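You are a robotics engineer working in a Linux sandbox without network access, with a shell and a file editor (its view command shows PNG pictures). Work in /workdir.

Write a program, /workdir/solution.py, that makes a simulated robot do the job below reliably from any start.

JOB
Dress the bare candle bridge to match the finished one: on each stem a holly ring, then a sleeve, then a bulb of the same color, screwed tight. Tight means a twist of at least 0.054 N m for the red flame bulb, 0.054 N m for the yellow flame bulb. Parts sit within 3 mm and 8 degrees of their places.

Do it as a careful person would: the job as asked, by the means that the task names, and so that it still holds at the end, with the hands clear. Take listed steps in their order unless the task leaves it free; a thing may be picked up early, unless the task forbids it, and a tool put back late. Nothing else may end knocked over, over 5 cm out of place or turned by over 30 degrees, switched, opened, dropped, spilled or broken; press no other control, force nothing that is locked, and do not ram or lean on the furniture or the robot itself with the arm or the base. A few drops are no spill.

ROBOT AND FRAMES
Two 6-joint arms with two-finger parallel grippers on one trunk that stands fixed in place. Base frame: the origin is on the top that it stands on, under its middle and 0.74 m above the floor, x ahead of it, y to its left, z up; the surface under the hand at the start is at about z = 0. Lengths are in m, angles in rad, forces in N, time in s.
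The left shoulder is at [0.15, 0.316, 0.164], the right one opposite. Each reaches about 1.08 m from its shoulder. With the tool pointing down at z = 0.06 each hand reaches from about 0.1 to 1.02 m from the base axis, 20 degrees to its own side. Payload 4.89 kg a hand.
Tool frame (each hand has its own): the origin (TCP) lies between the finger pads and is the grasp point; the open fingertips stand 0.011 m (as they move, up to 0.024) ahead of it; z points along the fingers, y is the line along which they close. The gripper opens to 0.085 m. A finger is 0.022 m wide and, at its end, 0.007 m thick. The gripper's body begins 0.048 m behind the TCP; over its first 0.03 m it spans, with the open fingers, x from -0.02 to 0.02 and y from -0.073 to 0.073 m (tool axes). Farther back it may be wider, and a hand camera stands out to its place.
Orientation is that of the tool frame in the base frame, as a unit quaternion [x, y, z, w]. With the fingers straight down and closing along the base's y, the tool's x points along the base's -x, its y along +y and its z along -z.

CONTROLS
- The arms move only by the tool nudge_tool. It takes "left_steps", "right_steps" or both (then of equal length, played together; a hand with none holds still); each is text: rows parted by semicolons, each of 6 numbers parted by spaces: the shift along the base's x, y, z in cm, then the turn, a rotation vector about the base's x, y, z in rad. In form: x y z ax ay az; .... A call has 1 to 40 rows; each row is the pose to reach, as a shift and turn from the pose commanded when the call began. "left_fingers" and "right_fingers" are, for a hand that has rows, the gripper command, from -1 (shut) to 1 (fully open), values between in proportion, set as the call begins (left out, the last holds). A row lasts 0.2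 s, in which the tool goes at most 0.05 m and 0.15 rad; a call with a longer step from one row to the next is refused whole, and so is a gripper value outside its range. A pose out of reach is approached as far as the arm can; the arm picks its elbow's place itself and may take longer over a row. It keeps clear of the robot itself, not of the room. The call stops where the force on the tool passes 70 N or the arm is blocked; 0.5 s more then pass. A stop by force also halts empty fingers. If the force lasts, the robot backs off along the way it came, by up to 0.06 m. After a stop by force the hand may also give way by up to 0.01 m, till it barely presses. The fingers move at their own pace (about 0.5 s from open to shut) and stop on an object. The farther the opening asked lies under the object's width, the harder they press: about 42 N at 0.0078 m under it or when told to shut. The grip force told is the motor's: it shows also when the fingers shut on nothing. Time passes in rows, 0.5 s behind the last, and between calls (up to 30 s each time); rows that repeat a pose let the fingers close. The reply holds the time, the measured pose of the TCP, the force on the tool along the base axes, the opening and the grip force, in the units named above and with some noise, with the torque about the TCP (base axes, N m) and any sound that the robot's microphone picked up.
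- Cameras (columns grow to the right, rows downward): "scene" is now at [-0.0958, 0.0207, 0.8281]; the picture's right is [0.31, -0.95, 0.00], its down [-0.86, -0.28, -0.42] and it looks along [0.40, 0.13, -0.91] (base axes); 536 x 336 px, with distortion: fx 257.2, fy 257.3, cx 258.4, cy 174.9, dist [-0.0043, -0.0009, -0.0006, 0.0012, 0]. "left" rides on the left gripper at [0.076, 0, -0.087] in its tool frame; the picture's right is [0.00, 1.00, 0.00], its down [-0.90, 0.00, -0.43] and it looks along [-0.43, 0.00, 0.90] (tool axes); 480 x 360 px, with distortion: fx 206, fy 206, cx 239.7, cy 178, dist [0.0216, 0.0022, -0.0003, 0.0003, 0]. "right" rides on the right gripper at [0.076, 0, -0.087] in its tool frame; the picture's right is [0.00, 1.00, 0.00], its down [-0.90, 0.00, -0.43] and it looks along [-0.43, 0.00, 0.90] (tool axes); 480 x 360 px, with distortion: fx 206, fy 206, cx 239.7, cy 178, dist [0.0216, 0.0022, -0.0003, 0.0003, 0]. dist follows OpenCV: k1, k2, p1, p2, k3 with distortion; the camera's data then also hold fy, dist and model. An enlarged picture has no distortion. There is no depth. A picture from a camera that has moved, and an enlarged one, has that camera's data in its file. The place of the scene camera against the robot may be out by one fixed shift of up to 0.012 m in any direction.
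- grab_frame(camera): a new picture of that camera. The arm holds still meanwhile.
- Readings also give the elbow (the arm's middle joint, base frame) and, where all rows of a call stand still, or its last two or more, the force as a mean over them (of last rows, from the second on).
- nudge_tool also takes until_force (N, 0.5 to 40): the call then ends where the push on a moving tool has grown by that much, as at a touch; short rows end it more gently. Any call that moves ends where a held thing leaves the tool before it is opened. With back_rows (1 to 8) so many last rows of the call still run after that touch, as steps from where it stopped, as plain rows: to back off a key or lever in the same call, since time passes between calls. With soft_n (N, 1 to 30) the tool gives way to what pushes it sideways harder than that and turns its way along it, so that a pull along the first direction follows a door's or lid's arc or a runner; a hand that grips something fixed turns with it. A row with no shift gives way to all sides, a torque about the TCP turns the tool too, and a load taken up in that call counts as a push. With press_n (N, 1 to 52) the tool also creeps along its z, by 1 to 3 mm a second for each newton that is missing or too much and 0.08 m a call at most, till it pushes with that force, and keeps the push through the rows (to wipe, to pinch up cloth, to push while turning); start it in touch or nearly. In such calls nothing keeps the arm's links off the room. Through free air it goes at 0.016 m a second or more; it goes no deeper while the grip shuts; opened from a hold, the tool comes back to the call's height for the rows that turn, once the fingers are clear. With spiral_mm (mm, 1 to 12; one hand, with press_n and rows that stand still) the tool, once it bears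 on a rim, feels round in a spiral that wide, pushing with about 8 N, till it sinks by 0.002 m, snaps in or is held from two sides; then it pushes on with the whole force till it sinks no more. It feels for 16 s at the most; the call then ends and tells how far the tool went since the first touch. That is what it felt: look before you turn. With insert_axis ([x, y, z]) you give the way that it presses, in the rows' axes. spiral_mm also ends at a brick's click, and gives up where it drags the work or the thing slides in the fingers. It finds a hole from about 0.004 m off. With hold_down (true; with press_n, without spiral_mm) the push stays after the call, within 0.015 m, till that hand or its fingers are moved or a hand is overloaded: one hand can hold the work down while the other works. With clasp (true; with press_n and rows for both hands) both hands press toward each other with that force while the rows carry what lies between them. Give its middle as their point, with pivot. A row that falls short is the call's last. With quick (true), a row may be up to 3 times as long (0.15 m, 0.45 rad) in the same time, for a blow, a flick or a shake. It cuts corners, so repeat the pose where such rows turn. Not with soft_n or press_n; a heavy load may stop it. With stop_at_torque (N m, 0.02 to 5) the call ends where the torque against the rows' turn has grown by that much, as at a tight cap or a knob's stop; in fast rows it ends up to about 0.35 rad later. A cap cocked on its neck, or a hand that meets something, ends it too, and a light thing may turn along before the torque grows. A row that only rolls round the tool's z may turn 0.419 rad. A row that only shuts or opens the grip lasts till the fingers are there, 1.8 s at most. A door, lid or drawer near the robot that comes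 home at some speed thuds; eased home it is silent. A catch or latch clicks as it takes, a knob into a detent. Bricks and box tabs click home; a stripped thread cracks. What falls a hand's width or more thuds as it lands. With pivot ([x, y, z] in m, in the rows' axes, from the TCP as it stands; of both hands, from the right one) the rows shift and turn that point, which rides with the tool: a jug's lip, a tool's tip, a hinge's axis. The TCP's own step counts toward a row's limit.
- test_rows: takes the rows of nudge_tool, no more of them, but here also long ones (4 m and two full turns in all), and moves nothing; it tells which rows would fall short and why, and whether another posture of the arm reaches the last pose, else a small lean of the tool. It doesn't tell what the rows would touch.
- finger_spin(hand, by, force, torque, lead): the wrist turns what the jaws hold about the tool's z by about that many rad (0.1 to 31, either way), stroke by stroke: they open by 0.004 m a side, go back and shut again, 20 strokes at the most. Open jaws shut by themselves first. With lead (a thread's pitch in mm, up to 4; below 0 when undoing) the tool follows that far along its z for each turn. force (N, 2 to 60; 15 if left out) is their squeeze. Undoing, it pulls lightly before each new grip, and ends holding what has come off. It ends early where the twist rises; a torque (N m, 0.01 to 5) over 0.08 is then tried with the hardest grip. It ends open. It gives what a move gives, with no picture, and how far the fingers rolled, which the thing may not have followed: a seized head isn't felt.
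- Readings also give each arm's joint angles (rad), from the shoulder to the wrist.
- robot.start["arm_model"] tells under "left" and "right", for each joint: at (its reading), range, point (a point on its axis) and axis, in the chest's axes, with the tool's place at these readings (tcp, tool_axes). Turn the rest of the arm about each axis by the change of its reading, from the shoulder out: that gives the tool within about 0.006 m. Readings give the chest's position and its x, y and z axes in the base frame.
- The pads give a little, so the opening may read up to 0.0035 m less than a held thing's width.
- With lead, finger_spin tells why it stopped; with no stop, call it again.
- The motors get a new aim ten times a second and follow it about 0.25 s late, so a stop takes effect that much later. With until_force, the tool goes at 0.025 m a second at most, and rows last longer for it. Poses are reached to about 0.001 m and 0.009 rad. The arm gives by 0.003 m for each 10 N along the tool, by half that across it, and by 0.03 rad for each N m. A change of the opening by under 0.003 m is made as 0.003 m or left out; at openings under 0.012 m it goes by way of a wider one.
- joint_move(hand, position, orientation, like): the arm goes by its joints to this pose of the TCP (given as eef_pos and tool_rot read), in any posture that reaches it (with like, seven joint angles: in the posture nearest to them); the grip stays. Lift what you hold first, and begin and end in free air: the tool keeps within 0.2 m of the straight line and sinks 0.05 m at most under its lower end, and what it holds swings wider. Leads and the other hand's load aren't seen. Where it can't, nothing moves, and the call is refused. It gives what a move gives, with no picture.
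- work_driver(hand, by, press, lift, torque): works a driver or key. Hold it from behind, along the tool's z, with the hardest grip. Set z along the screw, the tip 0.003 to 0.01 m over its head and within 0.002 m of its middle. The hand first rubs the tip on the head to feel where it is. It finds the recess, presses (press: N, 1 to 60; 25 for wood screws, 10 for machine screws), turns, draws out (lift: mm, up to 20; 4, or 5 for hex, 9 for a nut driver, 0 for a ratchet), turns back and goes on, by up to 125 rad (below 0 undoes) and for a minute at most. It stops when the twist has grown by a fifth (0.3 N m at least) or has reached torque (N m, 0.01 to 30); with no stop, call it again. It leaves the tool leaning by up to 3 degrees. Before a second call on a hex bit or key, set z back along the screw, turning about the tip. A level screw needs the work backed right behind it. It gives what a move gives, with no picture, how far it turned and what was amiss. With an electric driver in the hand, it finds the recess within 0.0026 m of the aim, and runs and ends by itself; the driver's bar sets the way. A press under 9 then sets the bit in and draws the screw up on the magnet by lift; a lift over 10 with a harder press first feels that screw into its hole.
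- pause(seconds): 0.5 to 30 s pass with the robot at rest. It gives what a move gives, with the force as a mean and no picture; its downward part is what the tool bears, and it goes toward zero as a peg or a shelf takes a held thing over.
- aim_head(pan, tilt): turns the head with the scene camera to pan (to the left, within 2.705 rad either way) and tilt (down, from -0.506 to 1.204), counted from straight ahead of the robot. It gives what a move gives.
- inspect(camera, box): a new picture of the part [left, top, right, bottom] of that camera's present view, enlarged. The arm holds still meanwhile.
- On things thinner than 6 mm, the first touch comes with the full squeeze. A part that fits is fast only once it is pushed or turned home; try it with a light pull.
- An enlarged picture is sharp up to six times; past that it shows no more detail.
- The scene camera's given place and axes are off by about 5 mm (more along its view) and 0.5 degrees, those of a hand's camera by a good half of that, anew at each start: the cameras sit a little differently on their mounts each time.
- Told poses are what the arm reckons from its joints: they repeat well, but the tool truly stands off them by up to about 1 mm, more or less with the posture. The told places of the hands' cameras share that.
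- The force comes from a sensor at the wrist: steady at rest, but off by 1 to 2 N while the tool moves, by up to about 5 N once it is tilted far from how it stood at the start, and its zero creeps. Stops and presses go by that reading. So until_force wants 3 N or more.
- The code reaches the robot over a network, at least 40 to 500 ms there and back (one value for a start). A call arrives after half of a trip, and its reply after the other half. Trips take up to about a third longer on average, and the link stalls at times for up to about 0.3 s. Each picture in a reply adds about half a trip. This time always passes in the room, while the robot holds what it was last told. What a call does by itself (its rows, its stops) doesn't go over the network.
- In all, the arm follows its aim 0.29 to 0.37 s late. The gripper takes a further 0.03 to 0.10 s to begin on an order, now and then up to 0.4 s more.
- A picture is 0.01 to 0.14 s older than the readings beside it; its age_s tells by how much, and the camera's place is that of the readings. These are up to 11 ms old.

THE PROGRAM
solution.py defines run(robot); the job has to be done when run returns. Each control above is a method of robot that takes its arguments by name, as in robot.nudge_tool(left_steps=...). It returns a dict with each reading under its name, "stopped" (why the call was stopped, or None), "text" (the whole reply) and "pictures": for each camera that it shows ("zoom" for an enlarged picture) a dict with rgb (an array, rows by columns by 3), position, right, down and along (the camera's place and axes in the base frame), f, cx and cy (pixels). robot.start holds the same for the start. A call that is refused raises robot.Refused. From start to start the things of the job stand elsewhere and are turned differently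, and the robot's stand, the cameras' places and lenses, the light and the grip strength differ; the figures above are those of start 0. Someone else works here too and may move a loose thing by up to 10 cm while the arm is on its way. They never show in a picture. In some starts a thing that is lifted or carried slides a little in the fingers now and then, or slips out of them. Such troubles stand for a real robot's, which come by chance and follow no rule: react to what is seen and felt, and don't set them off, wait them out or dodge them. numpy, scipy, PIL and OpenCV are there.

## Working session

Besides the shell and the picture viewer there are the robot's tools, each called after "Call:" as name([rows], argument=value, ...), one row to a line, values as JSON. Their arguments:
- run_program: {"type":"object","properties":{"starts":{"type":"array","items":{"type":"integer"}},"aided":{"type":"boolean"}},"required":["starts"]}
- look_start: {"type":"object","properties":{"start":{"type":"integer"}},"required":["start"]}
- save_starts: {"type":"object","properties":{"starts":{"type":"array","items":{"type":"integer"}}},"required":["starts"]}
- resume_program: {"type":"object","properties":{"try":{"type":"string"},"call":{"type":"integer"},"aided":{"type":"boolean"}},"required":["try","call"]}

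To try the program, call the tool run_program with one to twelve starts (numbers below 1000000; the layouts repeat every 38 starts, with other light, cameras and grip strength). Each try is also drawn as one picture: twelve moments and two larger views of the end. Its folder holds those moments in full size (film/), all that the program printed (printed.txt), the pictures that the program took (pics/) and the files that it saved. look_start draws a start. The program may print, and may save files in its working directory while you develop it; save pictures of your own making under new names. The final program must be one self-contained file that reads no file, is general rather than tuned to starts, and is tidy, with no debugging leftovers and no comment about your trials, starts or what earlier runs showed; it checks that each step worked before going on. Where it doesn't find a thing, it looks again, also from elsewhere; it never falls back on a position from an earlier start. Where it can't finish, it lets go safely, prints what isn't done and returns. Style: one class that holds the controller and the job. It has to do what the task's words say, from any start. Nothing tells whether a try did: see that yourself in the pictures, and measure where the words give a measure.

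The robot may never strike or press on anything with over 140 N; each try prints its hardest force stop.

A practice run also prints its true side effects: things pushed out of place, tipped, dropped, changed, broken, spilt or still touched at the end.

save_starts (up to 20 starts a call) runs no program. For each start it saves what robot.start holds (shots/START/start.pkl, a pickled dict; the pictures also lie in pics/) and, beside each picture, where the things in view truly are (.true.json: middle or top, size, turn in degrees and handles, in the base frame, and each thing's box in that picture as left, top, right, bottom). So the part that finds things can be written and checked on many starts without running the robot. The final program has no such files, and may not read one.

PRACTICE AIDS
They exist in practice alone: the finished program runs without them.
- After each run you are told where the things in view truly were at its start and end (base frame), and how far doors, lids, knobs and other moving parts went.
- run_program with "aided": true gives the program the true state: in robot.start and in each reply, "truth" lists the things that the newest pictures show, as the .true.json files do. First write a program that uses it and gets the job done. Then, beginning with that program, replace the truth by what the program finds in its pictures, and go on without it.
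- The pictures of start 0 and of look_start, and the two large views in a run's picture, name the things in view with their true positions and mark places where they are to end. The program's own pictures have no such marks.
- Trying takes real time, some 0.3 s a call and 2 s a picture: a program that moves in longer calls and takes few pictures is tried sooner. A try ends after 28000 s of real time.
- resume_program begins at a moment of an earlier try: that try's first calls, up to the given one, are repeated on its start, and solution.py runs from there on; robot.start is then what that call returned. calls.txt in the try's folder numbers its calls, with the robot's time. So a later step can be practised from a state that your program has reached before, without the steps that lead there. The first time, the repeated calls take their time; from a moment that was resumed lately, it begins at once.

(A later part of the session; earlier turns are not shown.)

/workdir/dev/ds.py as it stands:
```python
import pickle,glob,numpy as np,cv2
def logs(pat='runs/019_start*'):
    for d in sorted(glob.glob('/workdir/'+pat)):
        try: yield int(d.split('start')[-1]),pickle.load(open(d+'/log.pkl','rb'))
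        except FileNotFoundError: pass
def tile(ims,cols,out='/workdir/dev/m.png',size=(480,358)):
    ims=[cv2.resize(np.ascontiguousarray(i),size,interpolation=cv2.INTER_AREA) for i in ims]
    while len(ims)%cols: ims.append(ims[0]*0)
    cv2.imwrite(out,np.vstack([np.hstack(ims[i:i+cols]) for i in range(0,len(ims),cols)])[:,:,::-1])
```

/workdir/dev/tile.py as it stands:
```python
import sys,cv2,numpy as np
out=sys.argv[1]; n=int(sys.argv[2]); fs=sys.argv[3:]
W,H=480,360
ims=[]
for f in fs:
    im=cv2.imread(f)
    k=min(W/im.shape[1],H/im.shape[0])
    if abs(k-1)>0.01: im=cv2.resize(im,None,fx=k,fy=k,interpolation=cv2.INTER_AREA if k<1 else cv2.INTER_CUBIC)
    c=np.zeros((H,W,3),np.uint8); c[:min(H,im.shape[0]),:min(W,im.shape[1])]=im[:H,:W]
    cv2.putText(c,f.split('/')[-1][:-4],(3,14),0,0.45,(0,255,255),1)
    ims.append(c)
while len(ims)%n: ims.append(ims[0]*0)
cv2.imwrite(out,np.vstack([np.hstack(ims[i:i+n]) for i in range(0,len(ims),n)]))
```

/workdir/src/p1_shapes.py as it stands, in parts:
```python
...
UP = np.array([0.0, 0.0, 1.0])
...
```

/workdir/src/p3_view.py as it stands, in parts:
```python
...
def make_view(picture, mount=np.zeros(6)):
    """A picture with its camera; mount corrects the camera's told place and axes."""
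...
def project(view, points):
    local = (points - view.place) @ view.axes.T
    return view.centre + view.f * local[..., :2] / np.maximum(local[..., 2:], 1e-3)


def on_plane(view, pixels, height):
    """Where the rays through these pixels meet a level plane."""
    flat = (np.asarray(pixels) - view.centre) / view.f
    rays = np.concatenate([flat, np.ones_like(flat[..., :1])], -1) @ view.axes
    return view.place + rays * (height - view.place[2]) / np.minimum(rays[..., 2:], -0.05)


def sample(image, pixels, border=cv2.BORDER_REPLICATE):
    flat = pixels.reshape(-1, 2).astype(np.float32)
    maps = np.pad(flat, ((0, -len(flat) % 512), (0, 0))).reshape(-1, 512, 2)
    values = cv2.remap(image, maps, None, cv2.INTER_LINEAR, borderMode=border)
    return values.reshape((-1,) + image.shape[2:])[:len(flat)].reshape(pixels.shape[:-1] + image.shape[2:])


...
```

View /workdir/dev/m.png

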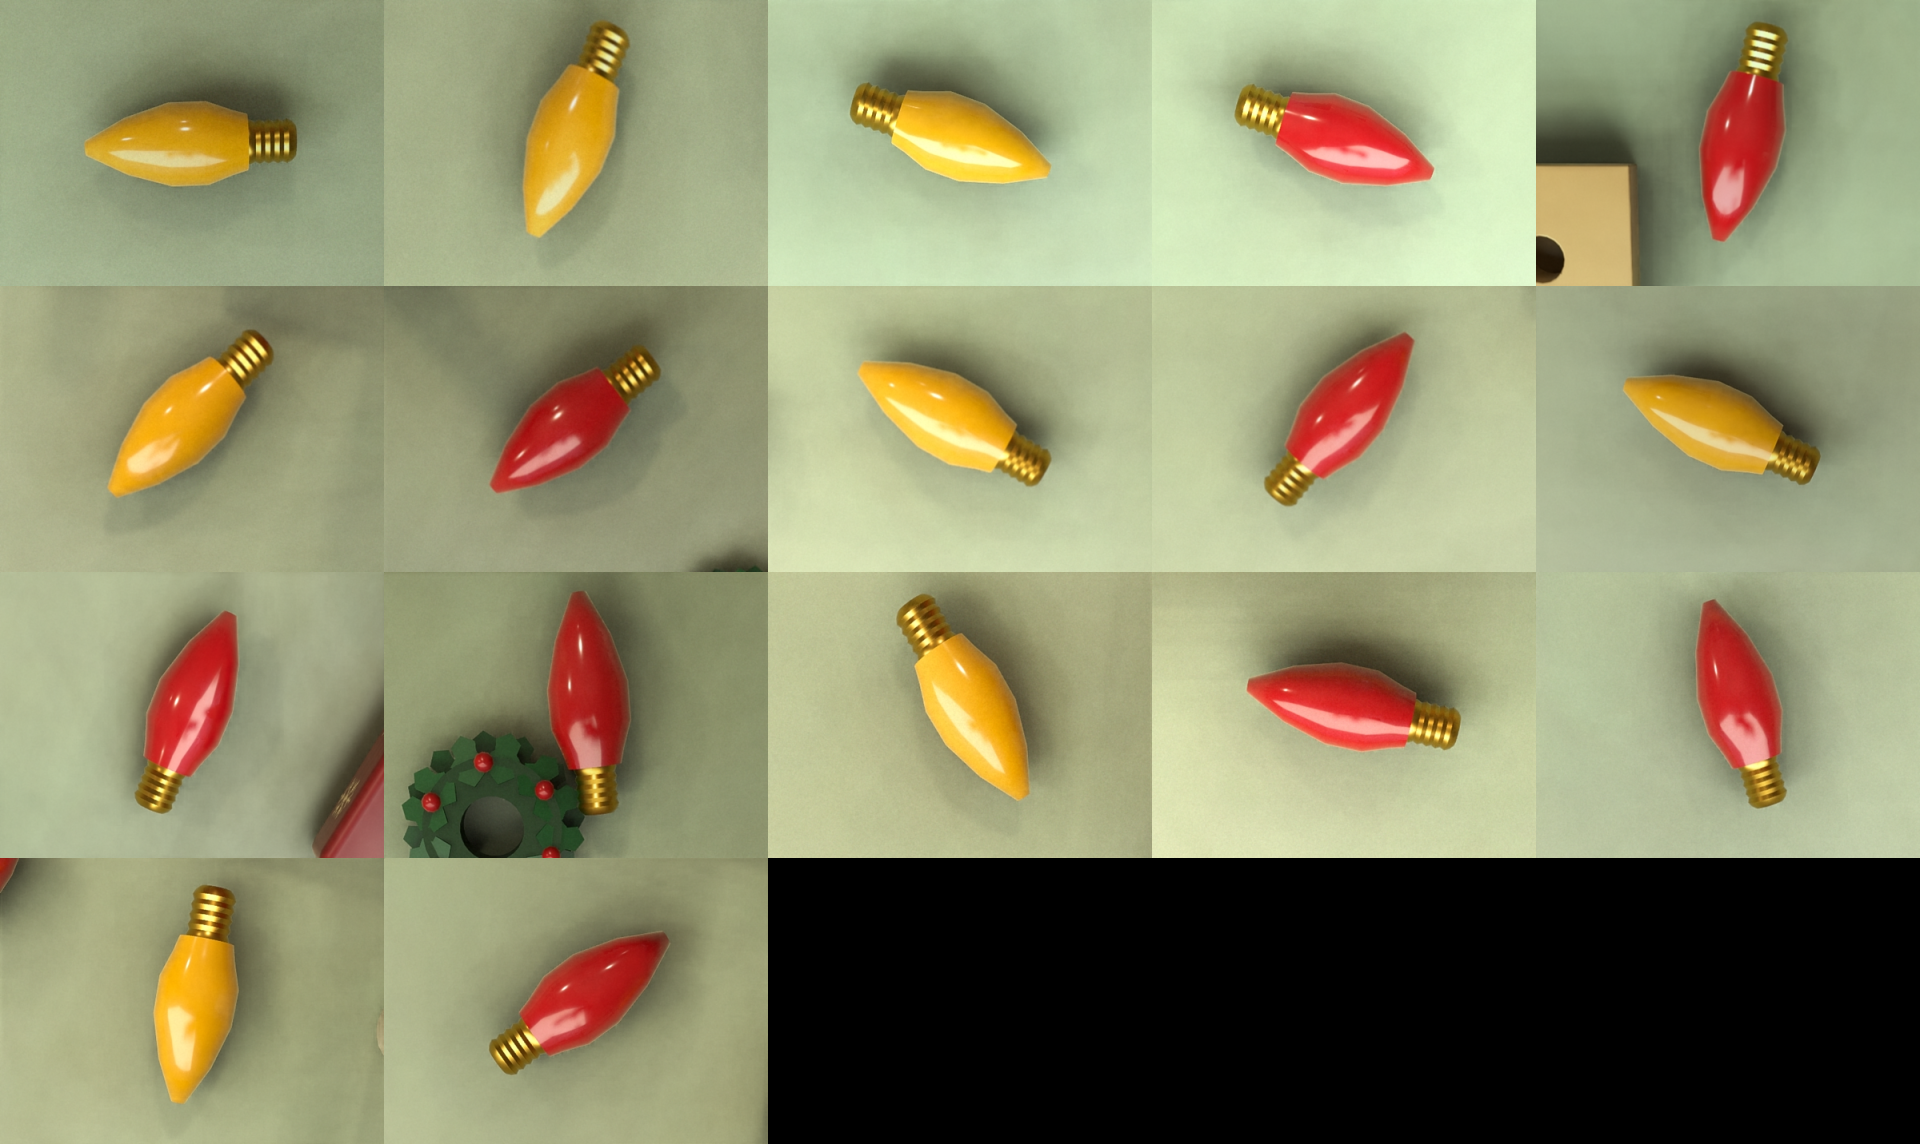

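View /workdir/dev/m1.png

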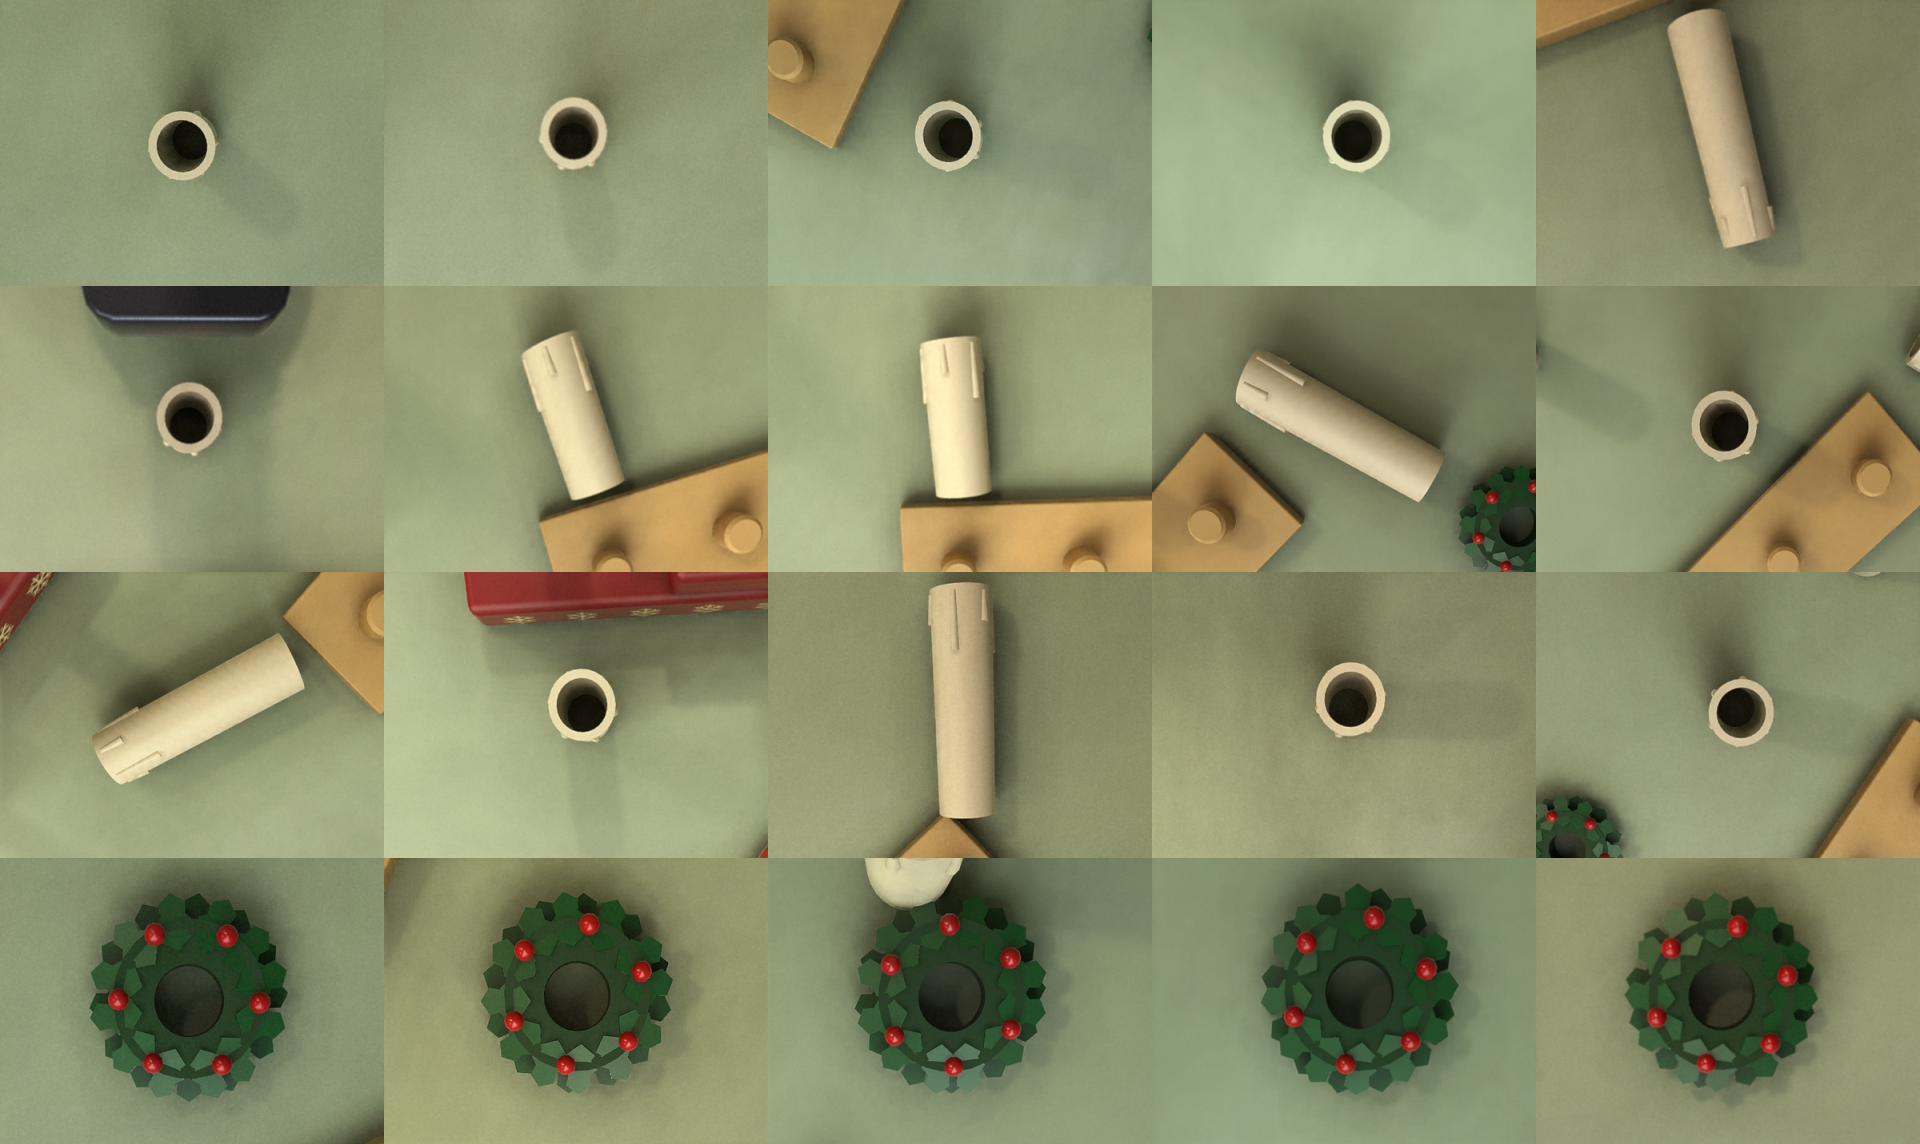

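```bash
cd /workdir && cat > /tmp/a.py <<'E'
exec(open('/workdir/dev/ld.py').read())
rows=[]; ims=[]
for s,log in logs():
    for e in log:
        if e['tag']!='close bulb': continue
        v=make_view(e['pic']); L=np.log(cv2.GaussianBlur(v.rgb.astype('f4'),(0,0),0.7)+15); w=L@np.float32([1,-0.4,-0.6]); w-=np.median(w)
        n,lab,st,cen=cv2.connectedComponentsWithStats((w>0.35).astype('u1')); i=lab[179,240] or 1+np.argmax(st[1:,4]); m=lab==i
        P=on_plane(v,np.argwhere(m)[:,::-1],0.011); c=P.mean(0); ax=np.linalg.svd(P-c,full_matrices=False)[2][0]
        t=(P-c)@ax; b=np.cross(UP,ax)
        w0=np.abs((P-c)@b)[t<t.min()+0.003].max(); w1=np.abs((P-c)@b)[t>t.max()-0.003].max()
        if w0<w1: ax=-ax; t=-t
        ln=t.max()-t.min(); foot=c+ax*t.min()
        S=np.arange(-2,60,0.125)*1e-3*ln/0.057; Y=np.arange(-14,14.01,0.125)*1e-3*ln/0.057
        im=sample(v.rgb,project(v,foot+S[None,:,None]*ax+Y[:,None,None]*b)); ims.append(im.astype('f4'))
        print(s,round(ln*1000,2),end='; ')
A=np.mean(ims,0); cv2.imwrite('/workdir/dev/m.png',cv2.resize(np.vstack([A,ims[3],ims[7]]),None,fx=2,fy=2)[:,:,::-1])
g=np.linalg.norm(np.gradient(cv2.GaussianBlur(A,(0,0),1),axis=0),axis=-1); print()
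for j in range(16,480,8):
    a=np.argmax(g[:105,j]); b=120+np.argmax(g[120:,j]); print('%g:%.2f'%(j/8-2,(b-a)/16),end=' ')
E
python3 /tmp/a.py; ls runs/011*/ runs/017_start0 runs/018*/ | head -80
```

```text
1 58.76; 19 57.54; 2 57.41; 2 57.27; 22 58.61; 23 57.29; 23 56.88; 29 57.92; 29 57.97; 33 57.11; 33 57.23; 35 58.37; 4 59.66; 4 59.48; 7 56.9; 9 57.75; 9 57.59; 
0:3.12 1:4.62 2:5.31 3:5.56 4:5.31 5:5.62 6:5.50 7:5.44 8:4.25 9:5.19 10:4.25 11:3.69 12:3.75 13:5.19 14:7.50 15:7.75 16:8.06 17:8.25 18:8.56 19:8.94 20:9.31 21:9.69 22:10.06 23:10.31 24:10.75 25:10.88 26:10.81 27:8.00 28:10.88 29:10.88 30:10.94 31:10.88 32:10.81 33:11.06 34:10.88 35:10.75 36:10.44 37:10.19 38:9.94 39:9.31 40:5.88 41:8.94 42:8.44 43:8.12 44:8.06 45:7.25 46:6.94 47:6.44 48:5.94 49:5.50 50:4.94 51:4.44 52:3.88 53:3.50 54:2.94 55:2.44 56:1.94 57:1.50 runs/011_start0/:
a_fit.png
a_pre.pkl
a_pre.png
b_lift.pkl
b_lift.png
c_hover.pkl
c_hover.png
calls.txt
d_above.pkl
d_above.png
e_side.pkl
e_side.png
f_side.pkl
f_side.png
film
film.png
g_side.pkl
g_side.png
pics
printed.txt
solution.py

runs/017_start0:
a_ring.pkl
a_ring.png
b_ring.pkl
b_ring.png
c_stem.pkl
c_stem.png
calls.txt
d_ring0.pkl
d_ring0.png
d_ring1.5.pkl
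d_ring1.5.png
e_ring.pkl
e_ring.png
f_sleeve.pkl
f_sleeve.png
film
film.png
g_sleeve.pkl
g_sleeve.png
h_stem.pkl
h_stem.png
i_sleeve0.pkl
i_sleeve0.png
i_sleeve1.5.pkl
i_sleeve1.5.png
j_sleeve.pkl
j_sleeve.png
pics
printed.txt
solution.py

runs/018_start0/:
a_fit.png
a_pre.pkl
a_pre.png
b_lift.pkl
b_lift.png
c_hover.pkl
c_hover.png
calls.txt
d_stem.pkl
d_stem.png
e_free.pkl
e_free.png
f_spun.pkl
f_spun.png
film
film.png
g_back.pkl
g_back.png
h_fwd.pkl
h_fwd.png
pics
printed.txt
solution.py[ WARN:0@0.585] global loadsave.cpp:1063 imwrite_ Unsupported depth image for selected encoder is fallbacked to CV_8U.
```

View /workdir/dev/m.png

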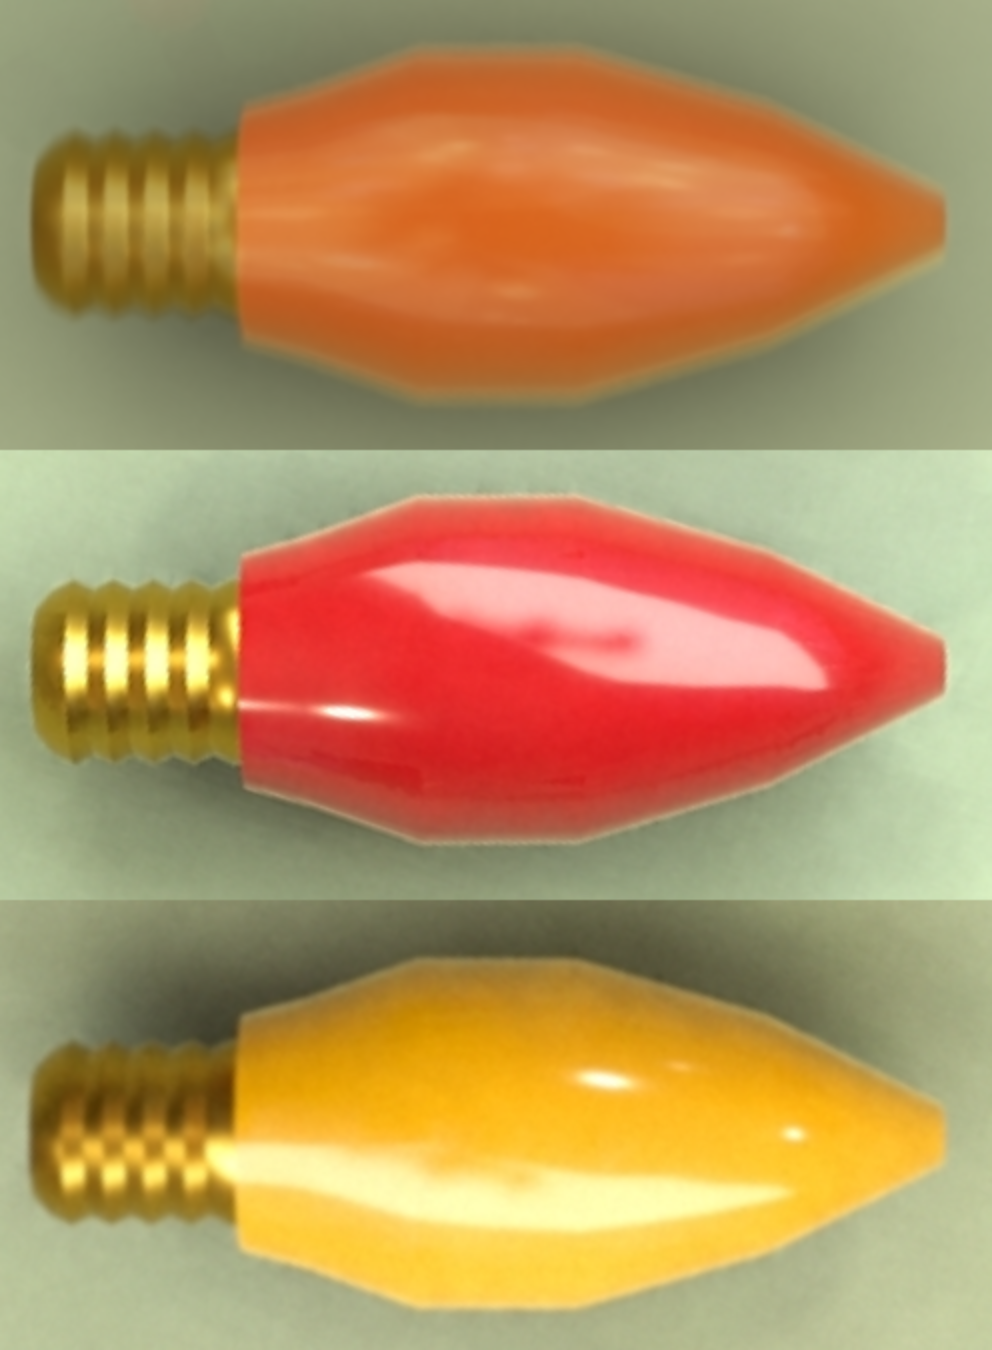

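```bash
cd /workdir && python3 dev/tile.py dev/m.png 4 runs/011_start0/b_lift.png runs/011_start0/c_hover.png runs/011_start0/d_above.png runs/018_start0/f_spun.png runs/017_start0/b_ring.png runs/017_start0/c_stem.png runs/017_start0/d_ring0.png runs/017_start0/e_ring.png runs/017_start0/g_sleeve.png runs/017_start0/h_stem.png runs/017_start0/i_sleeve0.png runs/017_start0/j_sleeve.png; ls runs
```

```text
002_start1
004_start0
005_start0
006_start0
007_start0
008_start0
009_start0
010_start0
011_start0
012_start0
013_start0
014_start0
015_start0
016_start0
017_start0
017_start38
018_start0
019_start1
019_start12
019_start19
019_start2
019_start22
019_start23
019_start29
019_start33
019_start35
019_start4
019_start7
019_start9
```

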